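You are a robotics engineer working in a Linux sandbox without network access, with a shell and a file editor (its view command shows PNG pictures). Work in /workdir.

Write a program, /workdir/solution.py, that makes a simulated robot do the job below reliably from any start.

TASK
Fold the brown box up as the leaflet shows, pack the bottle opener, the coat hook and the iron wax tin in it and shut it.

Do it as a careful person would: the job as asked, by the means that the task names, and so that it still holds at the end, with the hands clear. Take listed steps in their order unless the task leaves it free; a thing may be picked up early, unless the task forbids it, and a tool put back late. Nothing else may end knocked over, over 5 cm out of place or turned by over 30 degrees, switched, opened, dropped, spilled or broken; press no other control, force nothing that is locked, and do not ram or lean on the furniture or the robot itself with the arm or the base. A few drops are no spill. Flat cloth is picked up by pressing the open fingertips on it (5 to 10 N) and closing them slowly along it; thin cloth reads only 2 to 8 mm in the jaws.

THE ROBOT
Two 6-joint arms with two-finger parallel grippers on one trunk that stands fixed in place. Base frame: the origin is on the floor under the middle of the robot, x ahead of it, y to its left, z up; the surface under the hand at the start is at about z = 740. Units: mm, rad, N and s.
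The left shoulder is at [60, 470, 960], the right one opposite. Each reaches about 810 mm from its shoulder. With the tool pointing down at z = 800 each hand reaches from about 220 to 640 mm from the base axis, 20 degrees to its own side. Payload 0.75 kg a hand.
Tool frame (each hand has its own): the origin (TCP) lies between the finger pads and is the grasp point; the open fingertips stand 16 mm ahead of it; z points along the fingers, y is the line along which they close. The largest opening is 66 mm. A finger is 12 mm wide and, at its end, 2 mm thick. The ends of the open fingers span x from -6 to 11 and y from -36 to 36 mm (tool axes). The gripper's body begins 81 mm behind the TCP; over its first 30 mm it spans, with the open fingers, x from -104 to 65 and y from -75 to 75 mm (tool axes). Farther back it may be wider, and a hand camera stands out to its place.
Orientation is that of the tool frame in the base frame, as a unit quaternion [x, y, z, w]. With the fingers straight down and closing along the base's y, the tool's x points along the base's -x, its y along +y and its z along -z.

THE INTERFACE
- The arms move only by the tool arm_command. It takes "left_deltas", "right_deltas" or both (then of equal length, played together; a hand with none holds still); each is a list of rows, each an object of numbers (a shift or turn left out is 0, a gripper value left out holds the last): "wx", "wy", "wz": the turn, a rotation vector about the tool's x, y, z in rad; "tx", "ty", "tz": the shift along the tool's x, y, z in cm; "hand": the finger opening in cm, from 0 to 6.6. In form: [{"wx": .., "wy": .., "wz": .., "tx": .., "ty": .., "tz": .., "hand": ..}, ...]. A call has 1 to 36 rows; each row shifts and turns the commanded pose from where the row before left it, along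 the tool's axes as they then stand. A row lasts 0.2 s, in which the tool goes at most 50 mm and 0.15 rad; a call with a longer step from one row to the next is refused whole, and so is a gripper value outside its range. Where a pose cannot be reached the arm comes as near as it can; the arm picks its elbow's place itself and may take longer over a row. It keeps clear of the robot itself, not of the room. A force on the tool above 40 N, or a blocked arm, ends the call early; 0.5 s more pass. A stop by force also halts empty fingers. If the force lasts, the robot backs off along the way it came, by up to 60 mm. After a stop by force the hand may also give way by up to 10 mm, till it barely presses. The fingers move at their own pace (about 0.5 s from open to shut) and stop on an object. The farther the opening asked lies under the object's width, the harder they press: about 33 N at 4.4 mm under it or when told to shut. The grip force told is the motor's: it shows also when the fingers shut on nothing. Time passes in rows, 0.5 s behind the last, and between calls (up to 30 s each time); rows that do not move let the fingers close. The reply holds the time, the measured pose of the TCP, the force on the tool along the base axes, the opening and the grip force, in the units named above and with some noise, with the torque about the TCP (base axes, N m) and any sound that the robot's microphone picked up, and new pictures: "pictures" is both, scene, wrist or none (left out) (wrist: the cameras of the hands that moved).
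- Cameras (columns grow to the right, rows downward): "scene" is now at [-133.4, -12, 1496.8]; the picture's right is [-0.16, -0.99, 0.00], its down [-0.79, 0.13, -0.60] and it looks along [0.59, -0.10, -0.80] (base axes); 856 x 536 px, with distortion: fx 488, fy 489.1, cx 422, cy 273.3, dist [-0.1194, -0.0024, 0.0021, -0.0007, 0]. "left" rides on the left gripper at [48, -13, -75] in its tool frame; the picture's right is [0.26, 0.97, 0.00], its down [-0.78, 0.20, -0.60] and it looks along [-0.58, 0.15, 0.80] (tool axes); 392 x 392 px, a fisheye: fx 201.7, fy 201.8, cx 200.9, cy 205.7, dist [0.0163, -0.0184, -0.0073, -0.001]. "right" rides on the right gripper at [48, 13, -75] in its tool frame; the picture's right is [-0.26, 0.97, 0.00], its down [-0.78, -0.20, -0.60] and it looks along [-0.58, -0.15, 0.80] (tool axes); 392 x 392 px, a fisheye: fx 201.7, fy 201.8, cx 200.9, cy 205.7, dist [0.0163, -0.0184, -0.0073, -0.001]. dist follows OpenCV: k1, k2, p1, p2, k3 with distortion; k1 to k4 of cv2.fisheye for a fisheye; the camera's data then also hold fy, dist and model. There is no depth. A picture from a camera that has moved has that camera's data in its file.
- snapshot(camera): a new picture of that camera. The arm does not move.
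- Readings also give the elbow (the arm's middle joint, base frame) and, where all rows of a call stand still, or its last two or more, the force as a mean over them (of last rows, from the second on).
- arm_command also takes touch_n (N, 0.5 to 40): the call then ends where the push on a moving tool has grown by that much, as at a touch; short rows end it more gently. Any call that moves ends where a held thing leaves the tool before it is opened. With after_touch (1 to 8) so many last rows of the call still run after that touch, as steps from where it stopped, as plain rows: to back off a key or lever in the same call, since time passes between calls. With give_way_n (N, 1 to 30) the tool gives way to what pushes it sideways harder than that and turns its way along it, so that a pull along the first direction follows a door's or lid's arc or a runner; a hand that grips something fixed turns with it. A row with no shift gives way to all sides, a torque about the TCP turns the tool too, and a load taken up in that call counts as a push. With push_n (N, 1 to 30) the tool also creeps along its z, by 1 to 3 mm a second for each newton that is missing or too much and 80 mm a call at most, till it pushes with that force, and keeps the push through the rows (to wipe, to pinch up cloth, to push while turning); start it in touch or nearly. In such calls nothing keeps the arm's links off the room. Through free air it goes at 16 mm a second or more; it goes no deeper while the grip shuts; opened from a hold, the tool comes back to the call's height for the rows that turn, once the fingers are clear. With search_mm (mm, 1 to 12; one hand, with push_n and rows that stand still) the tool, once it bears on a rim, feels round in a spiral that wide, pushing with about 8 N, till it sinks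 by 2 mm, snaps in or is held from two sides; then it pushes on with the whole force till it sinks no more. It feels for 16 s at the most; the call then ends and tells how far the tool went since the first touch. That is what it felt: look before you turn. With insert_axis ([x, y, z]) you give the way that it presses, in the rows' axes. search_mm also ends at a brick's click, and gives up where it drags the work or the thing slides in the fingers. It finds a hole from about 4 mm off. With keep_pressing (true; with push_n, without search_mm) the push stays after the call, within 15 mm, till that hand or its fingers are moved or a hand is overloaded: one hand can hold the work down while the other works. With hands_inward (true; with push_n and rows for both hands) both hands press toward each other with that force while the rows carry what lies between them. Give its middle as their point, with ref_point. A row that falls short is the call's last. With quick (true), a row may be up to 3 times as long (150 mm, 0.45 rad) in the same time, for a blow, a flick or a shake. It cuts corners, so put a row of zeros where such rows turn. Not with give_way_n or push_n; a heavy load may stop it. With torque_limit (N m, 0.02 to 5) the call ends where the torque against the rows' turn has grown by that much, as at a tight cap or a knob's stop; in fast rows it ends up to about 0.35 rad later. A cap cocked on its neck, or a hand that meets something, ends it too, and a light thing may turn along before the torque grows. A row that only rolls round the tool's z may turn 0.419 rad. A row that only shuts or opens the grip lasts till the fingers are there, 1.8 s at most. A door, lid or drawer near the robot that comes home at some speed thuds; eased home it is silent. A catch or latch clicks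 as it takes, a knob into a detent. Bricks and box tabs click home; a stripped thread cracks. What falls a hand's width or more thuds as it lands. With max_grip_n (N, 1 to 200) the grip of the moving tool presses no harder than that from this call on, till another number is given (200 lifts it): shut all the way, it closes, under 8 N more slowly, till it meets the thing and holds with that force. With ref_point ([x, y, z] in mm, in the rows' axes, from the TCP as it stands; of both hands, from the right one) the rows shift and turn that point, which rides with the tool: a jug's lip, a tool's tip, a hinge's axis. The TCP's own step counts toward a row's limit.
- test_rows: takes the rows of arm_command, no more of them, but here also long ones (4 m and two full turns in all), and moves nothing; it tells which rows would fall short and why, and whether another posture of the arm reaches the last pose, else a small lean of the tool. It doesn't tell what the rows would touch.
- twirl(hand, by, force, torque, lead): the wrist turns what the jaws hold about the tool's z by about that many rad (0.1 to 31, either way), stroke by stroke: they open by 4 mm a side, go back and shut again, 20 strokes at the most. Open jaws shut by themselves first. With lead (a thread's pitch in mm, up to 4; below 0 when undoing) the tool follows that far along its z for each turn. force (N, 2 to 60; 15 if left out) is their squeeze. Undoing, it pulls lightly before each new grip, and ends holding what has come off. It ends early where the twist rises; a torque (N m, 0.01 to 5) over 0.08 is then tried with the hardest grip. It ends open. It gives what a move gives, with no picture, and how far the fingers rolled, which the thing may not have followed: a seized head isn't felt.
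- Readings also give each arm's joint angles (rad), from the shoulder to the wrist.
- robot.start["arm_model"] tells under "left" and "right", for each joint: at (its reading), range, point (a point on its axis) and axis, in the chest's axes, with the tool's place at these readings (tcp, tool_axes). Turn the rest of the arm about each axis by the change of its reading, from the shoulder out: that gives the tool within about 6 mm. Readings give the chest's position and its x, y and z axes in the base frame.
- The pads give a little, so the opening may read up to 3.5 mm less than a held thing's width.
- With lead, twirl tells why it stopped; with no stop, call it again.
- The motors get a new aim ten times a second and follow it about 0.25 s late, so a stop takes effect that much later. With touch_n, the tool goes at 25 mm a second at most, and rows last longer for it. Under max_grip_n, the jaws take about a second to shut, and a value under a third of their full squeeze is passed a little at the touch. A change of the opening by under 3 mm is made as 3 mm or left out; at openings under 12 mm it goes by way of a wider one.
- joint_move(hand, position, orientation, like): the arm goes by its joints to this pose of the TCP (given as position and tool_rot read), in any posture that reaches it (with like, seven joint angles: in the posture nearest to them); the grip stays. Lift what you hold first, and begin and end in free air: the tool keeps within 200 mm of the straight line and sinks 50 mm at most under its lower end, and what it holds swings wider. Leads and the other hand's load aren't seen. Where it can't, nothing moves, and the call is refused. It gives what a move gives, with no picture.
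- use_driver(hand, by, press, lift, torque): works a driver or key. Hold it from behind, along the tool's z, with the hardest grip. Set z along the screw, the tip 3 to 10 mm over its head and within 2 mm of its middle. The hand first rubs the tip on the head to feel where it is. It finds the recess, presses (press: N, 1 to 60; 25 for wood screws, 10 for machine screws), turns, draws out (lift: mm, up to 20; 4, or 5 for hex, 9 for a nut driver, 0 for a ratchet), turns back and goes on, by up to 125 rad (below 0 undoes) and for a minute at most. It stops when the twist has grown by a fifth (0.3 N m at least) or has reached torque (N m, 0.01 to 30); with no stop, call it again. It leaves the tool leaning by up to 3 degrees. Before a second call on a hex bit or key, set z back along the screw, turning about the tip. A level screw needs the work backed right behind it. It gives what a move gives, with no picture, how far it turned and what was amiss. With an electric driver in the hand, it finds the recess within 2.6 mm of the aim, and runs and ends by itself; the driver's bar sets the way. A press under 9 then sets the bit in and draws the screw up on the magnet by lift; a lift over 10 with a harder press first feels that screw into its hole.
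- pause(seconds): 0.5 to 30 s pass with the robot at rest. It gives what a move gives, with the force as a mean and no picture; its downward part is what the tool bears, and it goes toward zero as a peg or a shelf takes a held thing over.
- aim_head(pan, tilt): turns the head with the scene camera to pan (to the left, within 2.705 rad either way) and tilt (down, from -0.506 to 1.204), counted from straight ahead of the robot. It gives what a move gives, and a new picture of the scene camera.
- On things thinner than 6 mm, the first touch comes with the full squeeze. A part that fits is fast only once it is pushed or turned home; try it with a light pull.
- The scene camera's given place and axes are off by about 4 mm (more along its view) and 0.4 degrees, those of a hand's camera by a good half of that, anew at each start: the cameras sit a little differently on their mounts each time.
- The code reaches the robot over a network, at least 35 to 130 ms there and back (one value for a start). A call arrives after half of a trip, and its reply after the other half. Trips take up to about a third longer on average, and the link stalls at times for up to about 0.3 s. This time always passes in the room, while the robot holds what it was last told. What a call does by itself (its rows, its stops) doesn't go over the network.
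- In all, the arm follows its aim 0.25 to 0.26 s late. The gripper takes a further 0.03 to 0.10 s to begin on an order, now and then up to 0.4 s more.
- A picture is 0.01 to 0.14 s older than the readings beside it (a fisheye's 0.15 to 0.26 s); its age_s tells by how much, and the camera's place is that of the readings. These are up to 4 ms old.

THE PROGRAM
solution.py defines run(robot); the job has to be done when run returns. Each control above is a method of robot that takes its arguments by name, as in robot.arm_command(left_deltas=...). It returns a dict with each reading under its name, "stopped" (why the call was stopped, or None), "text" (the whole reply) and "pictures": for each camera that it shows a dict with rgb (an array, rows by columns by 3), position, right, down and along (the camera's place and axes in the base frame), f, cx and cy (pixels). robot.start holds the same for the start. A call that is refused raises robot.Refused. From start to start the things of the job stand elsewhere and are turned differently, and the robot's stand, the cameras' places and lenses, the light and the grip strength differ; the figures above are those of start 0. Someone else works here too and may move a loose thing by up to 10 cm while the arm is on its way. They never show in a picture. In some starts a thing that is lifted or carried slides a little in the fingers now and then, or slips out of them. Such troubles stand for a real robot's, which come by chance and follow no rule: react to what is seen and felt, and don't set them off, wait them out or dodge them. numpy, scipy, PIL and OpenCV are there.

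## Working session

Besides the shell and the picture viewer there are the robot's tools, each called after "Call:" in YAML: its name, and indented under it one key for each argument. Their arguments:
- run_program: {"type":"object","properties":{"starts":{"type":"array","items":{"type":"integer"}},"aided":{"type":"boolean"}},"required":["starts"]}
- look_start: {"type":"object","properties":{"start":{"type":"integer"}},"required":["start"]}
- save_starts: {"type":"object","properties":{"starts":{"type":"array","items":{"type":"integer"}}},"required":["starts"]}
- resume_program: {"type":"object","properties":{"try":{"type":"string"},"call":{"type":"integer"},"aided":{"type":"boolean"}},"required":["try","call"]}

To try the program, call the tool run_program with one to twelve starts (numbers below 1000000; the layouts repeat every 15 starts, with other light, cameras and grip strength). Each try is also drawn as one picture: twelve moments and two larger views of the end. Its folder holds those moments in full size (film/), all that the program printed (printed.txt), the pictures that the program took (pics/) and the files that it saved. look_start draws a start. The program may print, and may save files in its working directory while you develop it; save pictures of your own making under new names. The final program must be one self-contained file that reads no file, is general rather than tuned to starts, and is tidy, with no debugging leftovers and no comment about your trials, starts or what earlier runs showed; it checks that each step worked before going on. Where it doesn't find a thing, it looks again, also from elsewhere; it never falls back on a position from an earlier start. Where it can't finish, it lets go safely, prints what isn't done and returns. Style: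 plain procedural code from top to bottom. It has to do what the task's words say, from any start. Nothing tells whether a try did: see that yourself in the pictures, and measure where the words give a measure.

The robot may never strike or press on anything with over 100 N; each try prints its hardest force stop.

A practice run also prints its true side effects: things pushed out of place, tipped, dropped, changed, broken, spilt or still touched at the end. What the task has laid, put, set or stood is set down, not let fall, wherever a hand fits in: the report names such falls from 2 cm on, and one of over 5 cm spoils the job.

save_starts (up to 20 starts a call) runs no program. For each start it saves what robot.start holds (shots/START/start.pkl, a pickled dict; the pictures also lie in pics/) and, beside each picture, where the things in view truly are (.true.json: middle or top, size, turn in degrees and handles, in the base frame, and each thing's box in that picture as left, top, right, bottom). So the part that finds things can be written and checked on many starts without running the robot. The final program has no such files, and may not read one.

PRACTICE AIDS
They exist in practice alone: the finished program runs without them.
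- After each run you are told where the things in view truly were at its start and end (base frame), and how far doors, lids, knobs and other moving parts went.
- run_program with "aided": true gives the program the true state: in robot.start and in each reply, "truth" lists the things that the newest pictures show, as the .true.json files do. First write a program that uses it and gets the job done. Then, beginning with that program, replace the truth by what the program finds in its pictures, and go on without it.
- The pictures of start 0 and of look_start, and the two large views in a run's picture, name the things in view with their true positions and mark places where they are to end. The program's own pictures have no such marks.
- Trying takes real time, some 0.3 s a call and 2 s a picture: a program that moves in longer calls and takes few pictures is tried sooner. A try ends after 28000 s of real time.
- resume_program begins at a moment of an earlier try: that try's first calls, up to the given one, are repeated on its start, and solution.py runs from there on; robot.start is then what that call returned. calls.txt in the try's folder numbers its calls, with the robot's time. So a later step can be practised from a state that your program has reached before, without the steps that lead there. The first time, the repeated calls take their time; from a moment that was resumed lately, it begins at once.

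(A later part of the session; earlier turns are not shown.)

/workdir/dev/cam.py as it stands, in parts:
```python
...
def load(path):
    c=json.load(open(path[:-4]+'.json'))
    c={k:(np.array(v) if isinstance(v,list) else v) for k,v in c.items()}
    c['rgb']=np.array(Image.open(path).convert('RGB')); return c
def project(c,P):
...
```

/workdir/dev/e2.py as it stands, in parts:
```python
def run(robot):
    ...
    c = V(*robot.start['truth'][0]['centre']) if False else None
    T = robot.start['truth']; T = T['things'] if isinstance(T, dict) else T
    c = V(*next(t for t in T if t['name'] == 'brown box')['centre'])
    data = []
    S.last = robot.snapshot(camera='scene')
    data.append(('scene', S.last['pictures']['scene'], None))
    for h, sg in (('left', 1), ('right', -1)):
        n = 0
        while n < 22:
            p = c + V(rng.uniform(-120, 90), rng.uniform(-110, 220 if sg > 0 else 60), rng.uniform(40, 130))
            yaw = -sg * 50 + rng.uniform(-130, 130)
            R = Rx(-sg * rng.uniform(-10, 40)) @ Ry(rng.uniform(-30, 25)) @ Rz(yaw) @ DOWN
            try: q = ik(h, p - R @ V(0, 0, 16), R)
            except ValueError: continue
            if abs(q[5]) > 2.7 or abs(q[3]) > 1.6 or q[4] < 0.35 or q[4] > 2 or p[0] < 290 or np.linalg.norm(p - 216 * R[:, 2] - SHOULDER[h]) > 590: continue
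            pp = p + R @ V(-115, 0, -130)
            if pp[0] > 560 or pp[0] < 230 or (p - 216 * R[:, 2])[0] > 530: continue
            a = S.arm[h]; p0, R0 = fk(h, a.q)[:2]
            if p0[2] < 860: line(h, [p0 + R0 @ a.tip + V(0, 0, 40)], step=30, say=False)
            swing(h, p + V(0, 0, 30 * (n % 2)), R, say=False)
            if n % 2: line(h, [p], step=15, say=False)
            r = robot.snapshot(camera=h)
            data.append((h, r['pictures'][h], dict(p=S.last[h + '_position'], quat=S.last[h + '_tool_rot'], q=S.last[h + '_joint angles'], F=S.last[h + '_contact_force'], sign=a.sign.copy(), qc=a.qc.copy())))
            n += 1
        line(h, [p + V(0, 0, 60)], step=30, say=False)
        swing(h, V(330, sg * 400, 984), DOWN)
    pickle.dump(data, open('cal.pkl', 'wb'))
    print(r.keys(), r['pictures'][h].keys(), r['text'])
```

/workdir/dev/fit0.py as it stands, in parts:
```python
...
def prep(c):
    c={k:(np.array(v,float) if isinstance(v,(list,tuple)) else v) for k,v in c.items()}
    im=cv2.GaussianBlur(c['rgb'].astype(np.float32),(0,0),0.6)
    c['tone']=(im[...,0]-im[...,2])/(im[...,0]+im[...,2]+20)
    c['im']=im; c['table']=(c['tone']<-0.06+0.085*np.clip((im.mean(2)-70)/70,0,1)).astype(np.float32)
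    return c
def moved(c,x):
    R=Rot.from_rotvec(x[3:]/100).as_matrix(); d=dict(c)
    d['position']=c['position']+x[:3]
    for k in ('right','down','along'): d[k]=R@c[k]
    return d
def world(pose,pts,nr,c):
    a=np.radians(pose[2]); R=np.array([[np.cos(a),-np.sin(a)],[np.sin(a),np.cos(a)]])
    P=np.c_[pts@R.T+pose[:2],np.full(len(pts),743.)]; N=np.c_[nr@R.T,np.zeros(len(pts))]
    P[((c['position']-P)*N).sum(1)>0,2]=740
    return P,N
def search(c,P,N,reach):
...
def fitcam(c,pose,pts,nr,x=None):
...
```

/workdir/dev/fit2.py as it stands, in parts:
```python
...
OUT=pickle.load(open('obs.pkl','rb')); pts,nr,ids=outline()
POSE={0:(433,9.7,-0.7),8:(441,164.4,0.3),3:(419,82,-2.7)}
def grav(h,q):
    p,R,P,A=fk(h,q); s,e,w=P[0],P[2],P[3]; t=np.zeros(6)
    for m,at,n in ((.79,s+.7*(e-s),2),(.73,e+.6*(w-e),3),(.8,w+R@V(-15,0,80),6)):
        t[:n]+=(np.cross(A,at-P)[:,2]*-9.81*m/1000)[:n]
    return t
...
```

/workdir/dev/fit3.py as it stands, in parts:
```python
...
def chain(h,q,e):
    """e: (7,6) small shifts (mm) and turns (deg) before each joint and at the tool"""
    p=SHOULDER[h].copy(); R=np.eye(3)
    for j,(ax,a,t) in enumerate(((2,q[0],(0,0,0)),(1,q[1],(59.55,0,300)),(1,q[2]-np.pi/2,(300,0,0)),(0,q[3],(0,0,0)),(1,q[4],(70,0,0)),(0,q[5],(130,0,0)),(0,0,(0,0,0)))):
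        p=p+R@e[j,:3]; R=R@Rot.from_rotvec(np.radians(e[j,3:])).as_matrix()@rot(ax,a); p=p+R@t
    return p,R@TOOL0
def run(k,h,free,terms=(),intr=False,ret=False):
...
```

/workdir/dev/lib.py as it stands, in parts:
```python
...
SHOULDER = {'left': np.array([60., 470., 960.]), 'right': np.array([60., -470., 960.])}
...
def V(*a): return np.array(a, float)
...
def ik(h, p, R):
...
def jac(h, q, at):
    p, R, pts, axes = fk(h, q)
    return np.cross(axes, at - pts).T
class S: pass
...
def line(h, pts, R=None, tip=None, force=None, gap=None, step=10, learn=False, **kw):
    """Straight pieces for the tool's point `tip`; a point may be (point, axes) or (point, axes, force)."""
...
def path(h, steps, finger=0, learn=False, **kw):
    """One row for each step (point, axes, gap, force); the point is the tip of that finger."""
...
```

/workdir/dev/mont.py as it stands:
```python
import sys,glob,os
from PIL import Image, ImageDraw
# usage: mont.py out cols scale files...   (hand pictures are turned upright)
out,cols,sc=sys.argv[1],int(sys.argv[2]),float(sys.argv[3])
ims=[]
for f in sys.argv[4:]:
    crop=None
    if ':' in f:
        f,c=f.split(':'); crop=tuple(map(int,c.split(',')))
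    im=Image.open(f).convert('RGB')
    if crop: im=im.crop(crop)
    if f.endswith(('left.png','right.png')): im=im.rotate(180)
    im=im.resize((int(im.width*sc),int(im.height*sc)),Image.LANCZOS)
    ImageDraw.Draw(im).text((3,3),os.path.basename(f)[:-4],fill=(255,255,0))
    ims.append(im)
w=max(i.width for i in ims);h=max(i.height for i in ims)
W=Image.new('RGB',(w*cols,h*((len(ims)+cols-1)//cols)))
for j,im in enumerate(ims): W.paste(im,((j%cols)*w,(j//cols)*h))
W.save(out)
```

```bash
cd /workdir/dev && cat > fit4.py <<'EOF'
from fit3 import *
base=[(0,0),(0,1),(0,2),(0,3),(0,4)]
allf=base+[(j,i) for j in range(1,7) for i in range(6)]
for free,terms,intr in ((base,('s','sin','cos'),False),(base,('s','q'),False),(allf,('s',),False)):
    print(len(free),terms,intr)
    for k,h in ((0,'left'),(8,'right'),(3,'right')):
        r=run(k,h,free,terms,intr,True); print('   ',np.array([np.median(np.abs(x)) for x in r]))
print(np.array([np.median(np.abs(x)) for x in r]))
EOF
time python3 fit4.py
```

```text
5 ('s', 'sin', 'cos') False
0 l med 0.304 intr [0. 0. 0.] mount [-0.5  0.6 -0.3] [ 0.  -0.2 -0. ] off [-0.4  2.  -0.   2.1 -0.7 -0.5] free [ 0.1  0.8  1.3  0.  -0.6] [-0.   -0.03 -0.08  0.04 -0.1  -0.06] [-0.12 -1.39  0.72 -0.37 -1.16 -0.15] [-0.28 -1.21  0.55 -0.98 -0.37  0.12]
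    [0.4 0.4 0.3 0.3 0.4 0.4 0.3 0.3 0.3 0.4 0.4 0.3 0.3 0.3 0.3 0.2 0.2 0.4 0.4 0.3 0.3 0.4]
8 r med 0.362 intr [0. 0. 0.] mount [-2.4 -0.8  2.1] [ 0.2 -0.1  0.2] off [-1.4 -0.   0.5 -2.7  1.5  2.3] free [ 5.2  6.   1.7  0.2 -0.1] [ 0.03 -0.12 -0.18 -0.06 -0.12 -0.33] [ 1.43  0.49 -0.58 -0.37  0.34  0.09] [ 1.51  0.5  -0.26  0.04  0.5   0.02]
    [0.3 0.3 0.7 0.3 0.2 0.3 0.2 0.8 0.2 0.6 1.1 3.1 0.2 0.3 0.7 0.3 0.3 0.5 0.7 0.2 0.3 0.5]
3 r med 0.293 intr [0. 0. 0.] mount [-0.1 -0.9 -1.2] [ 0.  -0.6 -0.1] off [-1.1  0.3 -0.4 -1.6  0.  -0. ] free [-1.6  3.5  4.9 -0.5  0.4] [ 0.01 -0.04 -0.06  0.01 -0.01 -0.11] [ 0.74 -0.19 -0.01 -0.1  -0.26  0.15] [ 1.56  0.14  0.15  0.16 -0.23 -0.01]
    [0.3 0.2 0.3 0.2 0.2 0.4 0.3 0.2 0.3 0.4 0.3 0.3 0.7 0.2 1.4 0.4 0.2 0.5 0.2 0.2 0.2 0.2]
5 ('s', 'q') False
0 l med 0.322 intr [0. 0. 0.] mount [-0.5  0.7  0.1] [ 0.  -0.1 -0. ] off [-0.7  0.5  1.9  1.1 -1.5 -0.5] free [ 0.8  0.3  1.1 -0.1 -0.7] [-0.   -0.02 -0.08  0.02 -0.1  -0.11] [-0.19 -0.55 -0.59 -0.5  -0.41 -0.03]
    [0.4 0.4 0.3 0.3 0.3 0.3 0.3 0.3 0.2 0.5 0.4 0.3 0.4 0.3 0.4 0.3 0.4 0.3 0.4 0.2 0.3 0.4]
8 r med 0.366 intr [0. 0. 0.] mount [-2.4 -0.9  2.4] [ 0.2 -0.1  0.1] off [ 1.2  0.5  0.3 -2.7  2.2  2.5] free [ 5.8  6.1  1.3  0.1 -0.1] [ 0.04 -0.13 -0.18 -0.05 -0.12 -0.29] [-0.57 -0.14 -0.19 -0.33 -0.19  0.03]
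    [0.4 0.3 0.7 0.3 0.1 0.3 0.2 0.8 0.2 0.6 1.2 3.  0.3 0.3 0.7 0.3 0.3 0.5 0.7 0.2 0.2 0.4]
3 r med 0.319 intr [0. 0. 0.] mount [-0.5 -0.8 -0.7] [-0.  -0.5  0.1] off [ 1.   0.1  0.3 -1.4 -0.2 -0.1] free [-0.7  2.7  1.7 -0.4  0.3] [-0.01 -0.05 -0.07 -0.03 -0.04 -0.11] [-0.6  -0.24 -0.28 -0.09 -0.07  0.03]
    [0.3 0.2 0.5 0.3 0.2 0.5 0.2 0.3 0.3 0.3 0.4 0.3 0.7 0.3 1.4 0.4 0.2 0.5 0.2 0.2 0.2 0.2]
41 ('s',) False
0 l med 0.305 intr [0. 0. 0.] mount [-0.2  0.2 -0.3] [ 0.   0.2 -0. ] off [-0.4 -0.   0.5  0.4 -0.7 -0.1] free [ 4.8 -1.9  0.9  0.2 -0.3  1.   0.3  0.9  0.3 -0.  -0.4 -0.6  0.3 -3.9 -0.2  0.5 -0.1 -1.5  0.3 -0.2  0.4 -0.5 -0.  -1.5 -0.2  1.2  0.4 -0.7  0.4 -1.3 -0.2  0.3 -0.1 -0.3 -0.1 -1.2  0.6  0.6 -0.1
 -0.4 -0. ] [ 0.   -0.02 -0.06  0.03 -0.09 -0.17]
    [0.4 0.3 0.3 0.2 0.3 0.4 0.2 0.4 0.2 0.3 0.3 0.3 0.3 0.3 0.4 0.2 0.2 0.2 0.4 0.2 0.3 0.6]
8 r med 0.383 intr [0. 0. 0.] mount [-0.3 -0.2  0.2] [ 0. -0.  0.] off [ 0.1 -0.2  0.4 -0.6  1.4  1. ] free [ 9.  15.8  3.7 -1.1  0.5 -8.3  0.4  4.7 -1.  -0.2  0.1 -0.3  0.4 -0.9 -0.2  0.4  0.2  0.6  0.4 -0.3 -0.6 -1.5  0.2  0.6 -0.7  3.5 -0.7  1.4  0.5  0.9 -0.8 -1.8  1.  -0.4 -0.   0.9 -1.   2.   0.9
 -0.1 -0.2] [ 0.   -0.13 -0.19 -0.08 -0.14 -0.29]
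    [0.4 0.3 0.7 0.3 0.2 0.3 0.2 0.7 0.2 0.6 1.2 2.1 0.3 0.4 0.4 0.3 0.2 0.4 0.5 0.2 0.3 0.7]
3 r med 0.295 intr [0. 0. 0.] mount [-0.1 -0.2 -0.1] [ 0. -0. -0.] off [ 0.3  0.1 -0.1 -0.5 -0.2 -0. ] free [ 0.7 10.8  2.6 -0.5  0.5 -7.7 -1.4  2.6  0.   0.1  0.3 -0.1 -1.4 -0.8  0.1 -0.1 -0.2 -0.1 -1.4 -0.  -0.5 -0.3 -0.2 -0.1  0.4  1.  -0.5 -0.2  0.1 -0.4  0.4  0.3 -0.   0.3 -0.1 -0.4 -0.9  0.5  0.
 -0.6  0. ] [-0.   -0.05 -0.07 -0.01 -0.03 -0.03]
    [0.2 0.2 0.4 0.2 0.1 0.4 0.2 0.2 0.3 0.4 0.3 0.3 0.7 0.3 1.4 0.3 0.3 0.4 0.3 0.2 0.2 0.2]
[0.2 0.2 0.4 0.2 0.1 0.4 0.2 0.2 0.3 0.4 0.3 0.3 0.7 0.3 1.4 0.3 0.3 0.4 0.3 0.2 0.2 0.2]
real	0m17.171s
user	0m29.286s
sys	0m0.096s
```

```bash
cd /workdir/dev && cat > fit5.py <<'EOF'
from fit3 import *
np.set_printoptions(precision=2,suppress=True,linewidth=220,floatmode='fixed')
def run2(k,h):
    O=[o for o in OUT[k] if o['h']==h and len(o['idx'])>70]
    for o in O:
        p=V(*o['info']['p']); R=Rot.from_quat(o['info']['quat']).as_matrix(); o['q0']=ik(h,p,R); o['tau']=grav(h,o['q0']); c=o['cam']
        o['m']=(R.T@(c['position']-p),R.T@np.stack([c['right'],c['down'],c['along']],1))
    pose=np.array(POSE[k]); a=np.radians(pose[2]); G=pts@np.array([[np.cos(a),np.sin(a)],[-np.sin(a),np.cos(a)]])+pose[:2]
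    def res(o,x,d):
        e=np.zeros((7,6)); e[0,:5]=x[12:17]
        p,R=chain(h,o['q0']+np.radians(x[6:12]+d),e); A=R@Rot.from_rotvec(np.radians(x[3:6])).as_matrix()@o['m'][1]
        c=dict(o['cam'],position=p+R@(o['m'][0]+x[:3]),right=A[:,0],down=A[:,1],along=A[:,2])
        return ((project(c,np.c_[G[o['idx']],o['z']])-o['q'])*o['n']).sum(1)
    n=len(O); X=np.zeros(17+6*n); sd=np.r_[[1.5]*3,[.25]*3,[3]*6,[4]*3,[.3]*2,np.tile([.1,.1,.15,.3,.3,.4],n)]
    for it in range(6):
        H=np.diag(1/sd**2); g=X/sd**2
        for i,o in enumerate(O):
            ix=np.r_[:17,17+6*i:23+6*i]; y=X[ix]; F=lambda y:res(o,y[:17],y[17:]); r=F(y); J=np.stack([(F(y+e*.01)-r)/.01 for e in np.eye(23)],1)
            w=1/(1+(r/.6)**2)/.8**2; H[np.ix_(ix,ix)]+=J.T@(J*w[:,None]); g[ix]+=J.T@(w*r)
        X-=np.linalg.solve(H,g)
    print(k,h,X[:17])
    for i,o in enumerate(O):
        d=X[17+6*i:23+6*i]; e=np.zeros((7,6)); t=[(lambda p,R:p+16*R[:,2])(*chain(h,o['q0']+np.radians(z),e)) for z in (d,0*d)]
        print(i,d,'tip',(t[0]-t[1]).round(1),'s',o['info']['sign'].round().astype(int),'tau',o['tau'][3:],'q',o['q0'][3:])
run2(8,'right')
EOF
python3 fit5.py
```

```text
8 right [-2.24 -0.58  1.71  0.23 -0.05  0.02  0.55  0.34  0.02 -2.66  2.02  2.49  5.78  6.55  2.84 -0.06  0.02]
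0 [-0.26  0.01  0.17  0.25  0.11  0.43] tip [ 1.50 -2.50 -1.60] s [ 1  1 -1 -1 -1 -1] tau [ 0.13  0.33 -0.05] q [-0.48  0.71 -0.04]
1 [ 0.01 -0.09 -0.04 -0.01  0.17  0.11] tip [-0.20  0.00  1.10] s [-1  1  1  1 -1 -1] tau [-0.20  0.23 -0.06] q [ 0.21  0.86 -2.19]
2 [-0.04  0.19  0.13 -0.20 -0.26 -0.44] tip [ 0.70 -0.30 -2.50] s [ 1 -1  1 -1 -1  1] tau [0.28 0.23 0.06] q [-0.37  0.91  2.00]
3 [-0.05 -0.06 -0.08 -0.02  0.08  0.10] tip [0.70 0.00 1.20] s [ 1  1  1 -1 -1  1] tau [ 0.07  0.38 -0.06] q [-0.57  0.46 -0.12]
4 [-0.06  0.06  0.02 -0.04 -0.09 -0.13] tip [ 0.60 -0.20 -0.70] s [ 1  1 -1  1  1  1] tau [ 0.16  0.32 -0.02] q [-0.36  0.82  0.34]
5 [-0.01 -0.04 -0.08 -0.09  0.07  0.08] tip [0.50 0.10 0.90] s [ 1  1  1 -1 -1  1] tau [ 0.15  0.22 -0.05] q [-0.42  1.10 -0.56]
6 [ 0.01  0.08  0.08 -0.10 -0.06 -0.29] tip [-0.10 -0.40 -1.40] s [-1 -1  1  1 -1  1] tau [ 0.09  0.33 -0.02] q [-0.17  1.02  0.07]
7 [ 0.01 -0.25 -0.18 -0.09  0.42  0.12] tip [0.00 0.00 3.30] s [-1  1  1  1 -1 -1] tau [-0.14  0.31 -0.06] q [ 0.08  0.69 -1.88]
8 [ 0.03  0.10  0.10 -0.09 -0.18 -0.33] tip [-0.10  0.00 -1.60] s [ 1  1 -1  1  1  1] tau [0.04 0.35 0.05] q [0.12 0.88 0.96]
9 [-0.05 -0.06 -0.01 -0.02  0.17  0.12] tip [ 0.20 -0.50  0.40] s [-1  1  1  1 -1 -1] tau [-0.22  0.22 -0.06] q [ 0.29  0.78 -2.10]
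10 [ 0.06  0.16  0.19  0.63 -0.33 -0.00] tip [-2.40  1.30 -3.30] s [ 1 -1  1 -1  1  1] tau [ 0.08  0.21 -0.04] q [-0.37  0.96 -1.63]
11 [ 0.04 -0.31 -0.26 -0.11  0.44  0.11] tip [0.40 0.40 4.80] s [ 1  1  1 -1 -1  1] tau [0.29 0.14 0.03] q [-0.35  1.06  1.65]
12 [-0.03  0.05  0.06  0.02 -0.01  0.45] tip [ 0.10 -0.40 -0.90] s [-1  1 -1  1  1 -1] tau [-0.23  0.09 -0.04] q [ 0.24  1.19 -2.21]
13 [-0.04 -0.07 -0.02  0.07  0.05 -0.06] tip [ 0.30 -0.10  1.00] s [ 1  1  1  1 -1 -1] tau [-0.13  0.40 -0.06] q [ 0.06  0.81 -1.08]
14 [ 0.03  0.07  0.03  0.05 -0.10 -0.29] tip [-0.40  0.30 -0.90] s [-1  1  1  1 -1  1] tau [0.03 0.36 0.05] q [0.17 0.65 2.13]
15 [ 0.05 -0.03 -0.11 -0.09  0.01 -0.03] tip [-0.00  0.60  0.90] s [-1  1  1  1 -1 -1] tau [-0.30  0.16  0.01] q [ 0.76  0.72 -1.10]
16 [ 0.02  0.11  0.05  0.16 -0.20  0.25] tip [-0.30  0.60 -1.10] s [ 1  1 -1 -1  1 -1] tau [-0.24  0.19 -0.03] q [ 0.26  1.03 -1.44]
17 [ 0.06 -0.09 -0.09 -0.14  0.04  0.05] tip [-0.10  0.60  1.60] s [ 1  1  1  1 -1 -1] tau [-0.15  0.28 -0.04] q [ 0.08  0.98 -1.28]
18 [ 0.08  0.18  0.05 -0.08 -0.28 -0.50] tip [-0.20  0.30 -2.10] s [-1 -1  1  1 -1  1] tau [-0.16  0.15  0.01] q [0.61 0.77 1.92]
19 [ 0.02 -0.06 -0.01  0.19 -0.00 -0.29] tip [-0.50  0.50  0.90] s [ 1  1  1 -1 -1  1] tau [0.10 0.35 0.05] q [-0.08  0.57  2.54]
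20 [ 0.04  0.08  0.06 -0.16 -0.14  0.24] tip [ 0.00 -0.20 -1.30] s [-1 -1  1  1  1 -1] tau [-0.08  0.31  0.06] q [0.40 0.79 0.66]
21 [ 0.06 -0.03 -0.04 -0.15  0.11  0.35] tip [-0.10  0.00  0.50] s [ 1  1  1 -1 -1  1] tau [0.18 0.21 0.02] q [-0.17  0.96  1.13]
```

```bash
cd /workdir/dev && cat > t.py <<'EOF'
from fit3 import *
np.set_printoptions(precision=1)
for k,h in ((8,'right'),(0,'right')):
  for i,o in enumerate([o for o in OUT[k] if o['h']==h][:13]):
    p=V(*o['info']['p']); R=Rot.from_quat(o['info']['quat']).as_matrix(); c=o['cam']
    print(i,c['position']-p-R@V(48,13,-75),c['age_s'],end='; ')
  print()
EOF
python3 t.py
```

```text
0 [ 1.3 -0.1  0.5] 0.235; 1 [ 0.2 -0.2 -0. ] 0.222; 2 [ 0.5 -0.9  0. ] 0.247; 3 [0.7 0.3 0.2] 0.232; 4 [ 1.  -0.3 -0. ] 0.239; 5 [ 0.9 -0.1  0.2] 0.241; 6 [ 1.1 -0.6 -0.1] 0.24; 7 [0.4 0.  0. ] 0.241; 8 [ 0.7 -0.5 -0.1] 0.234; 9 [ 0.2 -0.   0.3] 0.217; 10 [ 0.5 -0.1  0. ] 0.22; 11 [ 0.4 -0.8 -0.7] 0.246; 12 [0.5 0.2 0.1] 0.239; 
0 [-0.2  0.2  0.1] 0.189; 1 [ 0.3 -0.  -0.3] 0.178; 2 [-0.3 -0.2  0.1] 0.174; 3 [ 0.1 -0.3 -0.4] 0.196; 4 [ 0.3 -0.4 -0. ] 0.183; 5 [-0.8 -0.2 -0. ] 0.183; 6 [ 0.2 -0.4  0.2] 0.184; 7 [-0.9 -0.3 -0.2] 0.194; 8 [-0.8 -0.8  0.1] 0.173; 9 [-0.  -0.2 -0.1] 0.197; 10 [-0.7 -0.2  0.1] 0.179; 11 [-1.  -1.  -0.3] 0.167; 12 [-0.1 -0.3 -0.2] 0.186; 
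```

```bash
cd /workdir && python3 - <<'EOF'
s=open('dev/e2.py').read()
s=s.replace("            r = robot.snapshot(camera=h)\n","            S.last = robot.pause(seconds=0.5); r = robot.snapshot(camera=h)\n")
s=s.replace("            n += 1\n","""            n += 1
            if n % 4 == 0 and abs(p[0] - c[0]) < 110 and -150 < p[1] - c[1] < 250 and np.linalg.norm(V(p[0], p[1], 745) - 216 * R[:, 2] - SHOULDER[h]) < 595:
                sgn = -np.sign(R[2, 1]); tip = V(0, 33 * sgn, 16); t = p + R @ V(0, 33 * sgn, 0); t[2] = 756
                line(h, [t], tip=tip, step=20, say=False, learn=True); t[2] = 744
                for f in (4, 16):
                    line(h, [t, (t, None, (0, 0, -f))], step=3)
                    S.last = robot.pause(seconds=0.5); r = robot.snapshot(camera=h)
                    data.append((h, r['pictures'][h], dict(p=S.last[h + '_position'], quat=S.last[h + '_tool_rot'], F=S.last[h + '_contact_force'], sign=a.sign.copy(), qc=a.qc.copy(), tip=tip)))
                line(h, [t + V(0, 0, 60)], step=20, say=False)
""").replace("while n < 22","while n < 28")
s=s.replace("    print(r.keys(), r['pictures'][h].keys(), r['text'])\n","")
open('dev/e2.py','w').write(s)
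EOF
cat dev/lib.py dev/e2.py > solution.py
```

```text
(no output)
```

Call:
run_program:
  starts: [8]
  aided: true

```text
start 8: the program ran to its end; ended at 428 s after 349 calls; force stops 0; side effects: none; picture: runs/019_start8/film.png
truly, at the start (base frame, mm): brown box middle [441.0, 164.0, 741.0], turned 0.0 degrees; bottle opener middle [375.0, -138.0, 748.0], turned 12.0 degrees; brown box inside top [441.0, 166.0, 743.0], turned 0.0 degrees; coat hook middle [643.0, -240.0, 749.0], turned 4.0 degrees; iron wax tin middle [375.0, -242.0, 749.0], turned -61.0 degrees; brown box left side middle [325.0, 164.0, 741.0], turned to 0.0 degrees (shut 90.0, open 0.0); brown box left front ear middle [326.0, 61.0, 741.0], turned to -0.0 degrees (shut 90.0, open 0.0); brown box front wall middle [442.0, 63.0, 741.0], turned to -0.0 degrees (shut 90.0, open 0.0); brown box wall top middle [442.0, 35.0, 741.0], turned to -0.0 degrees (shut 90.0, open 0.0); brown box left back ear middle [325.0, 264.0, 741.0], turned to 0.0 degrees (shut 90.0, open 0.0); brown box inner wall middle [442.0, 8.0, 741.0], turned to -0.0 degrees (shut 90.0, open 0.0); brown box back wall middle [441.0, 266.0, 741.0], turned to -0.0 degrees (shut 90.0, open 0.0); brown box right side middle [557.0, 165.0, 741.0], turned to 0.0 degrees (shut 90.0, open 0.0); brown box right front ear middle [558.0, 63.0, 741.0], turned to -0.0 degrees (shut 90.0, open 0.0); brown box left lid wing middle [334.0, 364.0, 741.0], turned to 0.0 degrees (shut 90.0, open 0.0); brown box lid middle [440.0, 362.0, 741.0], turned to 0.0 degrees (shut 90.0, open 0.0)
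truly, at the end (base frame, mm): brown box middle [400.0, 129.0, 741.0], turned -1.0 degrees; bottle opener middle [375.0, -138.0, 748.0], turned 12.0 degrees; brown box inside top [401.0, 131.0, 743.0], turned -1.0 degrees; coat hook middle [643.0, -240.0, 749.0], turned 4.0 degrees; iron wax tin middle [375.0, -242.0, 749.0], turned -61.0 degrees; brown box left lid wing middle [299.0, 332.0, 742.0], turned to 0.2 degrees (shut 90.0, open 0.0); brown box lid flap middle [407.0, 418.0, 742.0], turned to 0.2 degrees (shut 90.0, open 0.0); brown box lid middle [405.0, 327.0, 742.0], turned to -0.0 degrees (shut 90.0, open 0.0); brown box left back ear middle [287.0, 233.0, 742.0], turned to 0.3 degrees (shut 90.0, open 0.0); brown box back wall middle [403.0, 231.0, 742.0], turned to 0.0 degrees (shut 90.0, open 0.0); brown box right lid wing middle [510.0, 327.0, 742.0], turned to 0.2 degrees (shut 90.0, open 0.0); brown box right back ear middle [519.0, 228.0, 742.0], turned to 0.2 degrees (shut 90.0, open 0.0); scrap tray middle [477.0, -630.0, 752.0], turned -90.0 degrees; brown box left side middle [284.0, 132.0, 742.0], turned to 0.2 degrees (shut 90.0, open 0.0); brown box right side middle [517.0, 127.0, 742.0], turned to 0.1 degrees (shut 90.0, open 0.0); leaflet middle [730.0, 311.0, 873.0], turned -91.0 degrees
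truly, parts that move: brown box left side turns from 90 (shut) to 0 (open) degrees: 0 at the start, 0 to 0.2 on the way, 0.2 at the end; brown box left front ear turns from 90 (shut) to 0 (open) degrees: -0 at the start, -0 to 0.2 on the way, 0.2 at the end; brown box front wall turns from 90 (shut) to 0 (open) degrees: -0 at the start, -0.1 to 0.3 on the way, 0.1 at the end; brown box wall top turns from 90 (shut) to 0 (open) degrees: -0 at the start, -0.3 to 0.5 on the way, 0.5 at the end; brown box left back ear turns from 90 (shut) to 0 (open) degrees: 0 at the start, 0 to 0.3 on the way, 0.3 at the end; brown box inner wall turns from 90 (shut) to 0 (open) degrees: -0 at the start, -0 to 0.5 on the way, 0.2 at the end; brown box back wall turns from 90 (shut) to 0 (open) degrees: -0 at the start, -0.1 to 0.1 on the way, 0 at the end; brown box right side turns from 90 (shut) to 0 (open) degrees: 0 at the start, 0 to 0.1 on the way, 0.1 at the end
, 741.0]1/0
38 l want [472. 260. 744.] err [-0.2  0.4  1.4] F [-0.2, -0.2, 19.9] gap 64.8 | [438.0, 169.0, 741.0]1/0
50 l want [441.5 199.1 744. ] err [1.4 0.9 1.4] F [-1.0, 0.1, 9.5] gap 65.3 | [436.0, 171.0, 741.0]1/0
51 l want [441.5 199.1 744. ] err [1.1 0.8 1.1] F [1.8, -2.6, 18.0] gap 64.8 | [436.0, 171.0, 741.0]1/0
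63 l want [426.7 319.7 744. ] err [ 0.2  0.8 -0. ] F [0.9, 0.4, 11.2] gap 65.9 | [431.0, 175.0, 742.0]1/0
64 l want [426.7 319.7 744. ] err [ 0.2  0.9 -0. ] F [5.0, -1.2, 16.4] gap 65.9 | [431.0, 175.0, 742.0]1/0
87 l want [332.8 142.6 744. ] err [-0.9  0.3  0.9] F [-2.3, 2.8, 11.5] gap 65.6 | [430.0, 176.0, 742.0]2/0
88 l want [332.8 142.6 744. ] err [-0.8  0.6  0.9] F [1.3, 1.7, 19.0] gap 65.6 | [430.0, 176.0, 742.0]2/0
91 l want [330. 400. 984.] err [-2.2 -0.7  3.3] F [-0.7, -2.0, -3.0] gap 65.9 | [427.0, 178.0, 742.0]1/0
100 r want [312.5  88.7 744. ] err [-0.2  4.   5.5] F [-0.9, -2.7, 7.4] gap 65.3 | [428.0, 179.0, 742.0]1/0
101 r want [312.5  88.7 744. ] err [-1.1  4.5  4.3] F [-0.9, -0.6, 17.3] gap 64.0 | [428.0, 180.0, 742.0]1/0
114 r want [403.7  74.7 744. ] err [2.4 1.9 4.7] F [-3.0, -3.4, 9.7] gap 65.6 | [425.0, 175.0, 742.0]2/0
115 r want [403.7  74.7 744. ] err [2.1 1.2 3.7] F [0.4, 1.4, 18.2] gap 63.5 | [425.0, 175.0, 741.0]2/0
126 r want [401.   32.5 744. ] err [-1.7  0.5  1.4] F [-3.0, -6.7, 10.4] gap 65.9 | [422.0, 167.0, 742.0]1/0
127 r want [401.   32.5 744. ] err [-1.6  0.7  0.9] F [2.9, 2.2, 22.4] gap 65.3 | [422.0, 167.0, 742.0]1/0 iw=0.5
138 r want [411.5  61.2 744. ] err [ 5.2  4.8 11.1] F [-2.0, -2.0, 10.6] gap 65.3 | [418.0, 163.0, 742.0]1/0
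139 r want [411.5  61.2 744. ] err [ 4.6  5.  10.3] F [0.7, 4.4, 18.2] gap 65.9 | [418.0, 163.0, 742.0]1/0
152 r want [396.1 153.4 744. ] err [0.1 5.1 7.2] F [0.8, 1.4, 7.9] gap 65.6 | [413.0, 153.0, 741.0]0/0 wt=0.4
153 r want [396.1 153.4 744. ] err [-1.1  4.8  6.1] F [3.3, 7.8, 15.7] gap 63.7 | [413.0, 153.0, 741.0]0/0 wt=0.4
166 r want [362.1  43.3 744. ] err [0.7 0.  3.8] F [-6.2, -8.0, 12.1] gap 65.3 | [406.0, 142.0, 742.0]0/0 wt=0.4
167 r want [362.1  43.3 744. ] err [ 1.  -0.5  2.7] F [-2.5, -0.7, 25.1] gap 64.0 | [406.0, 142.0, 742.0]0/0 wt=0.5
180 r want [464.7  82.3 744. ] err [4.6 2.6 8.8] F [-0.9, -1.7, 8.0] gap 65.3 | [406.0, 138.0, 741.0]0/0 wt=0.5
181 r want [464.7  82.3 744. ] err [4.2 1.7 7.8] F [3.7, 4.4, 18.1] gap 63.5 | [406.0, 138.0, 741.0]0/0 wt=0.5
184 r want [ 330. -400.  984.] err [0.9 0.1 6.3] F [3.9, 0.5, 0.9] gap 65.9 | [400.0, 129.0, 741.0]-1/0
```

```bash
cd /workdir && ls runs/019_start8/pics | head -8; ls runs/019_start8/pics | wc -l; head -12 runs/019_start8/printed.txt | cut -c1-150
```

```text
000_left.json
000_left.png
000_right.json
000_right.png
000_scene.json
000_scene.png
003_scene.json
003_scene.png
172
12 l want [469.4 160.  744. ] err [ 0.4  1.4 -0.6] F [0.0, -1.8, 5.8] gap 65.6 | [441.0, 164.0, 741.0]0/0
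13 l want [469.4 160.  744. ] err [ 1.2  2.2 -0.9] F [-0.2, -1.3, 22.1] gap 64.3 | [441.0, 164.0, 741.0]0/0
24 l want [466.5 354.6 744. ] err [1.8 1.9 2.3] F [-5.8, 0.9, 13.9] gap 65.6 | [440.0, 168.0, 742.0]0/0
25 l want [466.5 354.6 744. ] err [0.7 2.4 1.2] F [-4.9, -1.3, 24.9] gap 63.7 | [440.0, 168.0, 742.0]0/0
37 l want [472. 260. 744.] err [0.5 0.3 1.9] F [-4.0, -0.3, 11.1] gap 65.9 | [438.0, 169.0, 741.0]1/0
38 l want [472. 260. 744.] err [-0.2  0.4  1.4] F [-0.2, -0.2, 19.9] gap 64.8 | [438.0, 169.0, 741.0]1/0
50 l want [441.5 199.1 744. ] err [1.4 0.9 1.4] F [-1.0, 0.1, 9.5] gap 65.3 | [436.0, 171.0, 741.0]1/0
51 l want [441.5 199.1 744. ] err [1.1 0.8 1.1] F [1.8, -2.6, 18.0] gap 64.8 | [436.0, 171.0, 741.0]1/0
63 l want [426.7 319.7 744. ] err [ 0.2  0.8 -0. ] F [0.9, 0.4, 11.2] gap 65.9 | [431.0, 175.0, 742.0]1/0
64 l want [426.7 319.7 744. ] err [ 0.2  0.9 -0. ] F [5.0, -1.2, 16.4] gap 65.9 | [431.0, 175.0, 742.0]1/0
87 l want [332.8 142.6 744. ] err [-0.9  0.3  0.9] F [-2.3, 2.8, 11.5] gap 65.6 | [430.0, 176.0, 742.0]2/0
88 l want [332.8 142.6 744. ] err [-0.8  0.6  0.9] F [1.3, 1.7, 19.0] gap 65.6 | [430.0, 176.0, 742.0]2/0
```

```bash
cd /workdir/dev && cat > fit6.py <<'EOF'
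from fit3 import *
import re,os
np.set_printoptions(precision=2,suppress=True,linewidth=220,floatmode='fixed')
if not os.path.exists('obs2.pkl'):
    D=pickle.load(open('../runs/019_start8/cal.pkl','rb'))
    L=[l for l in open('../runs/019_start8/printed.txt')]
    P=[(l.split()[1],'330.' in l.split('err')[0] and '984' in l,[float(x) for x in re.search(r'\| \[(.*?), (.*?), .*?\](-?\d+)',l).groups()]) for l in L]
    poses=[p for _,e,p in P if not e][::2]+[P[-1][2]]
    O=[]; seg=0; npress=0
    for h,c,info in D[1:]:
        c=prep(c); pose=np.array(poses[seg]); x,r,ok,C=fitcam(c,pose,pts,nr); d=moved(c,x); Pw,N=world(pose,pts,nr,d); q,n,ok=search(d,Pw,N,3)
        O.append(dict(h=h,info=info,seg=seg,pose=pose,cam={a:b for a,b in c.items() if a not in('rgb','tone','im','table')},idx=np.nonzero(ok)[0],q=q[ok],n=n[ok],z=Pw[ok,2]))
        if 'tip' in info:
            npress+=1; seg+=npress%2==0
    pickle.dump(O,open('obs2.pkl','wb'))
def run2(h,terms,show=False):
    O=[o for o in pickle.load(open('obs2.pkl','rb')) if o['h']==h and len(o['idx'])>50]
    for o in O:
        p=V(*o['info']['p']); R=Rot.from_quat(o['info']['quat']).as_matrix(); o['q0']=ik(h,p,R); o['tau']=grav(h,o['q0']); c=o['cam']; o['load']=0*o['tau']
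        if 'tip' in o['info']: o['load']=jac(h,o['q0'],p+R@o['info']['tip']).T@V(0,0,o['info']['F'][2]-2)/1000
        o['m']=(R.T@(c['position']-p),R.T@np.stack([c['right'],c['down'],c['along']],1))
    segs=sorted({o['seg'] for o in O}); nt=17+6*len(terms)
    def joints(o,x):
        t=o['tau']+o['load']; dq=x[6:12].copy()
        for i,k in enumerate(terms): dq+=x[17+6*i:23+6*i]*{'f':t,'l':o['load'],'s':o['info']['sign'],'b':np.tanh(t/0.02)}[k]
        return o['q0']+np.radians(dq)
    def res(o,x,d,dp):
        e=np.zeros((7,6)); e[0,:5]=x[12:17]; pose=o['pose']+dp; a=np.radians(pose[2]); G=pts[o['idx']]@np.array([[np.cos(a),np.sin(a)],[-np.sin(a),np.cos(a)]])+pose[:2]
        p,R=chain(h,joints(o,x)+np.radians(d),e); A=R@Rot.from_rotvec(np.radians(x[3:6])).as_matrix()@o['m'][1]
        c=dict(o['cam'],position=p+R@(o['m'][0]+x[:3]),right=A[:,0],down=A[:,1],along=A[:,2])
        return ((project(c,np.c_[G,o['z']])-o['q'])*o['n']).sum(1)
    n=len(O); ns=nt+3*len(segs); X=np.zeros(ns+6*n); sd=np.r_[[1.5]*3,[.25]*3,[3]*6,[4]*3,[.3]*2,[1.]*(nt-17),np.tile([.6,.6,.4],len(segs)),np.tile([.1,.1,.15,.3,.3,.4],n)]
    for it in range(6):
        H=np.diag(1/sd**2); g=X/sd**2; rs=[]
        for i,o in enumerate(O):
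            s=nt+3*segs.index(o['seg']); ix=np.r_[:nt,ns+6*i:ns+6*i+6,s:s+3]; y=X[ix]; F=lambda y:res(o,y[:nt],y[nt:nt+6],y[nt+6:]); r=F(y); J=np.stack([(F(y+e*.01)-r)/.01 for e in np.eye(len(y))],1)
            w=1/(1+(r/.6)**2)/.8**2; H[np.ix_(ix,ix)]+=J.T@(J*w[:,None]); g[ix]+=J.T@(w*r); rs.append(r)
        X-=np.linalg.solve(H,g)
    print(h,terms,'mount',X[:6],'off',X[6:12],'base',X[12:17],*X[17:nt].reshape(-1,6),sep='\n   ' if show else ' ')
    T=[];Z=[]
    for i,o in enumerate(O):
        d=X[ns+6*i:ns+6*i+6]; e=np.zeros((7,6)); t=[(lambda p,R:p+16*R[:,2])(*chain(h,o['q0']+np.radians(z),e)) for z in (d,0*d)]; T.append(np.r_[t[0]-t[1],d])
        if 'tip' in o['info']:
            e[0,:5]=X[12:17]; p,R=chain(h,joints(o,X)+np.radians(d),e); Z.append(min((p+R@(o['info']['tip']+V(dx,dy*np.sign(o['info']['tip'][1]),0)))[2] for dx in (-6,6) for dy in (0,2)))
            if show: print(i,len(o['idx']),d,'load',o['load'],'tau',o['tau'])
    print('   rms',np.sqrt(np.mean(np.square(T),0)),'touch z',np.array(Z).round(1))
for terms in ((),('b',),('b','f'),('b','f','s')):
    for h in ('left','right'): run2(h,terms)
EOF
time python3 fit6.py
```

```text
left () mount [-0.68  1.37 -2.78 -0.06 -0.15 -0.00] off [ 0.16 -0.27 -0.09 -0.50 -0.14  2.84] base [-0.62  2.01 -2.79 -0.26  0.03]
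   rms [0.56 0.47 0.34 0.05 0.05 0.06 0.07 0.10 0.10] touch z [743.60 743.50 743.40 742.60 743.80 743.50 743.70 743.40 743.80 743.70 744.10 744.20]
right () mount [-2.05 -0.59  1.90  0.24 -0.15  0.02] off [ 0.58  0.74 -0.05 -2.32  1.86  2.42] base [ 6.88  6.91  3.06 -0.03 -0.31]
   rms [0.47 0.36 0.54 0.05 0.07 0.04 0.09 0.14 0.13] touch z [742.90 742.00 741.30 740.50 742.80 742.60 743.50 743.10 739.30 738.80 741.20 740.80 742.40 741.70]
left ('b',) mount [-0.70  1.40 -2.70 -0.06 -0.14 -0.00] off [ 0.15 -0.31 -0.05 -0.51 -0.15  2.84] base [-0.66  2.04 -2.69 -0.26  0.02] [ 0.00  0.06 -0.06 -0.01  0.01 -0.03]
   rms [0.56 0.50 0.39 0.05 0.04 0.06 0.07 0.09 0.10] touch z [743.70 743.60 743.50 742.90 743.90 743.70 743.70 743.70 743.80 743.70 744.20 744.40]
right ('b',) mount [-2.15 -0.58  1.96  0.23 -0.14  0.02] off [ 0.61  0.43  0.13 -2.31  1.97  2.46] base [ 7.22  6.86  1.89 -0.10 -0.30] [ 0.00  0.13 -0.16  0.01 -0.06  0.03]
   rms [0.44 0.35 0.55 0.05 0.06 0.04 0.09 0.11 0.12] touch z [742.80 742.10 741.40 740.60 742.90 742.60 743.40 743.20 739.40 739.10 741.30 740.80 742.40 741.90]
left ('b', 'f') mount [-0.70  1.42 -2.50 -0.07 -0.13 -0.01] off [ 0.16 -0.51  0.02 -0.44 -0.10  2.78] base [-0.64  2.04 -2.95 -0.27  0.09] [ 0.00 -0.01  0.03 -0.01  0.03 -0.03] [ 0.00  0.03 -0.07  0.00 -0.05  0.08]
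   rms [0.45 0.49 0.33 0.05 0.04 0.06 0.07 0.09 0.10] touch z [743.90 743.90 743.70 743.30 744.20 744.00 744.00 743.90 744.10 744.00 744.50 744.60]
right ('b', 'f') mount [-2.25 -0.59  1.86  0.21 -0.13  0.02] off [ 0.63 -0.02  0.31 -2.37  2.05  2.49] base [ 7.43  6.91  0.48 -0.15 -0.22] [ 0.00 -0.10  0.09  0.04  0.00  0.02] [ 0.00  0.06 -0.13 -0.05  0.14  0.19]
   rms [0.41 0.33 0.48 0.04 0.05 0.05 0.09 0.09 0.11] touch z [742.70 742.00 741.30 740.50 742.70 742.40 743.50 743.10 739.40 738.80 741.10 740.50 742.30 741.60]
left ('b', 'f', 's') mount [-0.68  1.51 -2.52 -0.07 -0.14 -0.01] off [ 0.19 -0.49  0.01 -0.43 -0.05  2.81] base [-1.02  1.93 -2.99 -0.26  0.13] [ 0.00 -0.02  0.04 -0.00  0.04 -0.04] [ 0.00  0.03 -0.08 -0.01 -0.10  0.08] [-0.02 -0.04 -0.07 -0.02  0.03 -0.08]
   rms [0.46 0.47 0.36 0.04 0.04 0.05 0.07 0.09 0.08] touch z [743.90 743.90 743.70 743.30 744.10 743.90 743.90 743.90 744.10 744.00 744.50 744.60]
right ('b', 'f', 's') mount [-2.19 -0.59  1.38  0.22 -0.14  0.02] off [ 0.61  0.14  0.17 -2.36  2.05  2.46] base [ 7.25  6.93  0.66 -0.16 -0.21] [ 0.00 -0.09  0.08  0.05 -0.00  0.03] [ 0.00  0.05 -0.12 -0.06  0.16  0.10] [-0.05 -0.04 -0.05 -0.03  0.01 -0.05]
   rms [0.44 0.32 0.47 0.04 0.04 0.04 0.09 0.09 0.11] touch z [742.40 741.60 740.90 740.10 742.30 742.00 743.20 742.70 738.90 738.40 740.70 740.10 741.90 741.20]
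real	0m11.356s
user	0m11.396s
sys	0m0.096s
```

```bash
cd /workdir/dev && sed -i "s/            if show: print(i,len(o\['idx'\]),d,'load',o\['load'\],'tau',o\['tau'\])/            if show: print(i,len(o['idx']),'up in tool',R[2],'tip',o['info']['tip'],'z of nominal tip',(p+R@o['info']['tip'])[2].round(1),o['info']['F'][2])/; s/^for terms in .*/for terms in ((),):/; s/run2(h,terms)$/run2(h,terms,True)/" fit6.py && python3 fit6.py | grep -v '^   '; python3 mont.py ../pics/m.png 4 1 $(python3 -c "
import glob
f=sorted(glob.glob('../runs/019_start8/pics/*right.png')); print(*[f[i] for i in (5,17,18,24)])")
```

```text
left
4 89 up in tool [-0.10 -0.32 -0.94] tip [ 0.00 33.00 16.00] z of nominal tip 744.8 6.2
5 87 up in tool [-0.09 -0.31 -0.94] tip [ 0.00 33.00 16.00] z of nominal tip 744.7 19.0
10 171 up in tool [-0.28  0.49 -0.83] tip [  0.00 -33.00  16.00] z of nominal tip 746.0 13.0
11 164 up in tool [-0.26  0.49 -0.83] tip [  0.00 -33.00  16.00] z of nominal tip 745.2 25.2
16 115 up in tool [-0.28  0.34 -0.90] tip [  0.00 -33.00  16.00] z of nominal tip 746.2 11.8
17 114 up in tool [-0.27  0.35 -0.90] tip [  0.00 -33.00  16.00] z of nominal tip 745.8 20.8
22 91 up in tool [-0.24  0.30 -0.92] tip [  0.00 -33.00  16.00] z of nominal tip 745.7 10.2
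23 90 up in tool [-0.24  0.30 -0.92] tip [  0.00 -33.00  16.00] z of nominal tip 745.5 20.2
28 122 up in tool [-0.18  0.00 -0.98] tip [ 0.00 33.00 16.00] z of nominal tip 744.8 12.7
29 121 up in tool [-0.18  0.00 -0.98] tip [ 0.00 33.00 16.00] z of nominal tip 744.7 15.5
38 132 up in tool [-0.27  0.06 -0.96] tip [  0.00 -33.00  16.00] z of nominal tip 745.9 10.7
39 132 up in tool [-0.26  0.06 -0.96] tip [  0.00 -33.00  16.00] z of nominal tip 745.9 18.9
right
4 216 up in tool [-0.38 -0.56 -0.74] tip [ 0.00 33.00 16.00] z of nominal tip 746.3 7.5
5 214 up in tool [-0.38 -0.56 -0.74] tip [ 0.00 33.00 16.00] z of nominal tip 745.4 17.8
10 178 up in tool [ 0.09 -0.50 -0.86] tip [ 0.00 33.00 16.00] z of nominal tip 742.9 9.1
11 178 up in tool [ 0.09 -0.50 -0.86] tip [ 0.00 33.00 16.00] z of nominal tip 742.1 18.6
16 74 up in tool [-0.34  0.23 -0.91] tip [  0.00 -33.00  16.00] z of nominal tip 745.4 9.9
17 71 up in tool [-0.32  0.24 -0.92] tip [  0.00 -33.00  16.00] z of nominal tip 744.9 22.7
22 150 up in tool [-0.62  0.12 -0.77] tip [  0.00 -33.00  16.00] z of nominal tip 747.5 11.5
23 151 up in tool [-0.61  0.10 -0.79] tip [  0.00 -33.00  16.00] z of nominal tip 746.9 20.0
28 77 up in tool [ 0.48  0.45 -0.75] tip [  0.00 -33.00  16.00] z of nominal tip 743.1 8.1
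29 77 up in tool [ 0.47  0.45 -0.76] tip [  0.00 -33.00  16.00] z of nominal tip 742.5 16.4
34 218 up in tool [ 0.08  0.44 -0.90] tip [  0.00 -33.00  16.00] z of nominal tip 742.5 11.6
35 206 up in tool [ 0.06  0.42 -0.91] tip [  0.00 -33.00  16.00] z of nominal tip 742.0 24.1
40 99 up in tool [-0.43  0.44 -0.79] tip [  0.00 -33.00  16.00] z of nominal tip 745.8 9.3
41 98 up in tool [-0.41  0.45 -0.79] tip [  0.00 -33.00  16.00] z of nominal tip 745.1 18.1
```

View /workdir/pics/m.png

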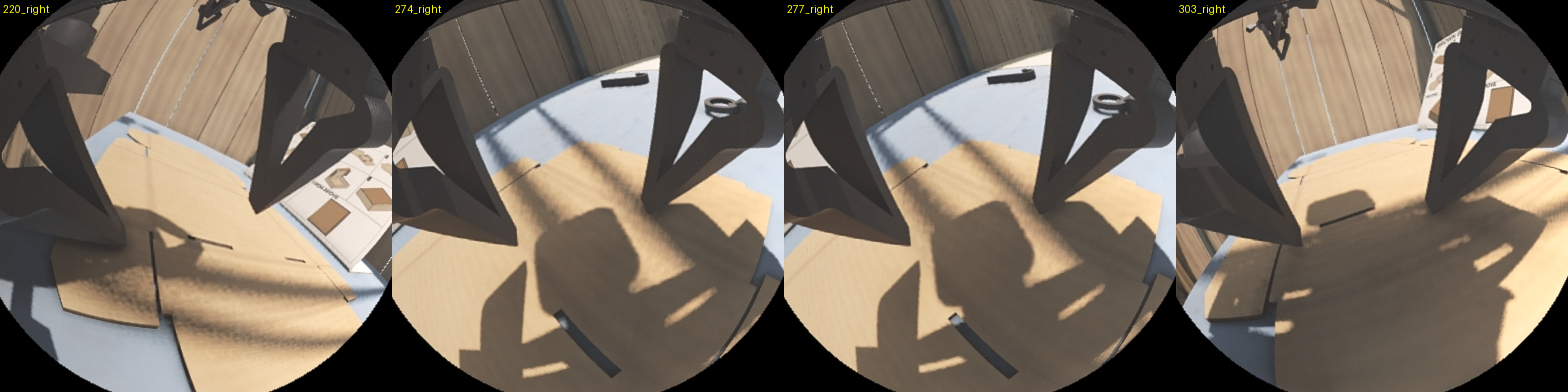

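```bash
cd /workdir/dev
cat > t.py <<'EOF'
from fit3 import *
np.set_printoptions(precision=1)
S=[(k,[o for o in OUT[k] if o['h']!='scene']) for k in (0,3,8)]+[('8b',[o for o in pickle.load(open('obs2.pkl','rb')) if 'tip' not in o['info']])]
for k,O in S:
  for h in ('left','right'):
    I=[o['info'] for o in O if o['h']==h]
    q=np.array([ik(h,V(*i['p']),Rot.from_quat(i['quat']).as_matrix()) for i in I]); d=(np.array([i['qc'] for i in I])-q)*1000; s=np.array([i['sign'] for i in I]); t=np.array([grav(h,x) for x in q])
    out=[]
    for j in range(6):
        A=np.c_[np.ones(len(q)),s[:,j],t[:,j]-t[:,j].mean()] if j in (1,2,3,4) else np.c_[np.ones(len(q)),s[:,j]]
        x=np.linalg.lstsq(A,d[:,j],rcond=None)[0]; out.append(f'{x} {np.std(d[:,j]-A@x):.1f}')
    print(k,h[0],' | '.join(out))
print(t.mean(0),t.std(0))
EOF
python3 t.py
```

```text
0 l [0.2 4.6] 2.0 | [-18.5  13.2  -1.5] 2.6 | [-14.8   9.4  -7.7] 3.6 | [-1.8  2.8 -7.7] 3.0 | [ 3.   2.8 -8. ] 3.6 | [-1.2  3.7] 4.3
0 r [-0.6  5.8] 1.3 | [-24.   14.   -1.8] 2.2 | [-6.7  9.7  9.7] 3.3 | [  0.5   2.7 -13.4] 3.4 | [ -1.9   2.  -12.4] 3.2 | [-1.3  7. ] 3.7
3 l [0.9 2.8] 2.4 | [-18.7  12.4  -2. ] 2.9 | [-9.9  8.9  1.2] 3.9 | [ -0.2   1.  -21.5] 3.2 | [-0.9  2.3 -8.6] 4.7 | [-2.3  4.9] 3.8
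3 r [-0.2  4.9] 1.3 | [-23.5  14.2  -4. ] 2.7 | [-9.2  7.4  2.8] 5.1 | [ 0.5  2.6 -7.4] 3.7 | [-4.2 -1.   3.7] 3.0 | [0.4 4.1] 4.1
8 l [1.2 5.2] 2.0 | [-16.9  11.4  -2.2] 2.3 | [-8.6  8.7 -1.7] 3.9 | [-4.1  5.5 -6.2] 4.4 | [-0.1  2.7 -3.5] 2.9 | [4.  6.9] 6.0
8 r [-0.5  4.3] 1.5 | [-25.9  15.2  -0.4] 2.9 | [-11.5   7.8 -16.4] 6.0 | [ 1.   3.4 -4.6] 3.3 | [-1.8  1.9 -5.4] 5.2 | [-0.5  4.5] 2.7
8b l [1.7 4.6] 1.5 | [-18.9  10.7  -2. ] 1.9 | [-5.8  5.7 -3. ] 2.6 | [-2.4  2.4  1.2] 4.8 | [ 0.5  0.4 -4.3] 3.2 | [2.1 3.2] 5.5
8b r [0.3 3.7] 1.6 | [-23.3  13.9  -0.9] 3.6 | [-14.8   3.7 -17.5] 5.8 | [ -0.3  -0.5 -14.3] 4.1 | [  1.3   1.2 -15.5] 4.9 | [1.3 4.2] 4.8
[ 0.   9.4  3.8 -0.   0.3 -0. ] [0.  0.4 0.1 0.2 0.1 0. ]
```

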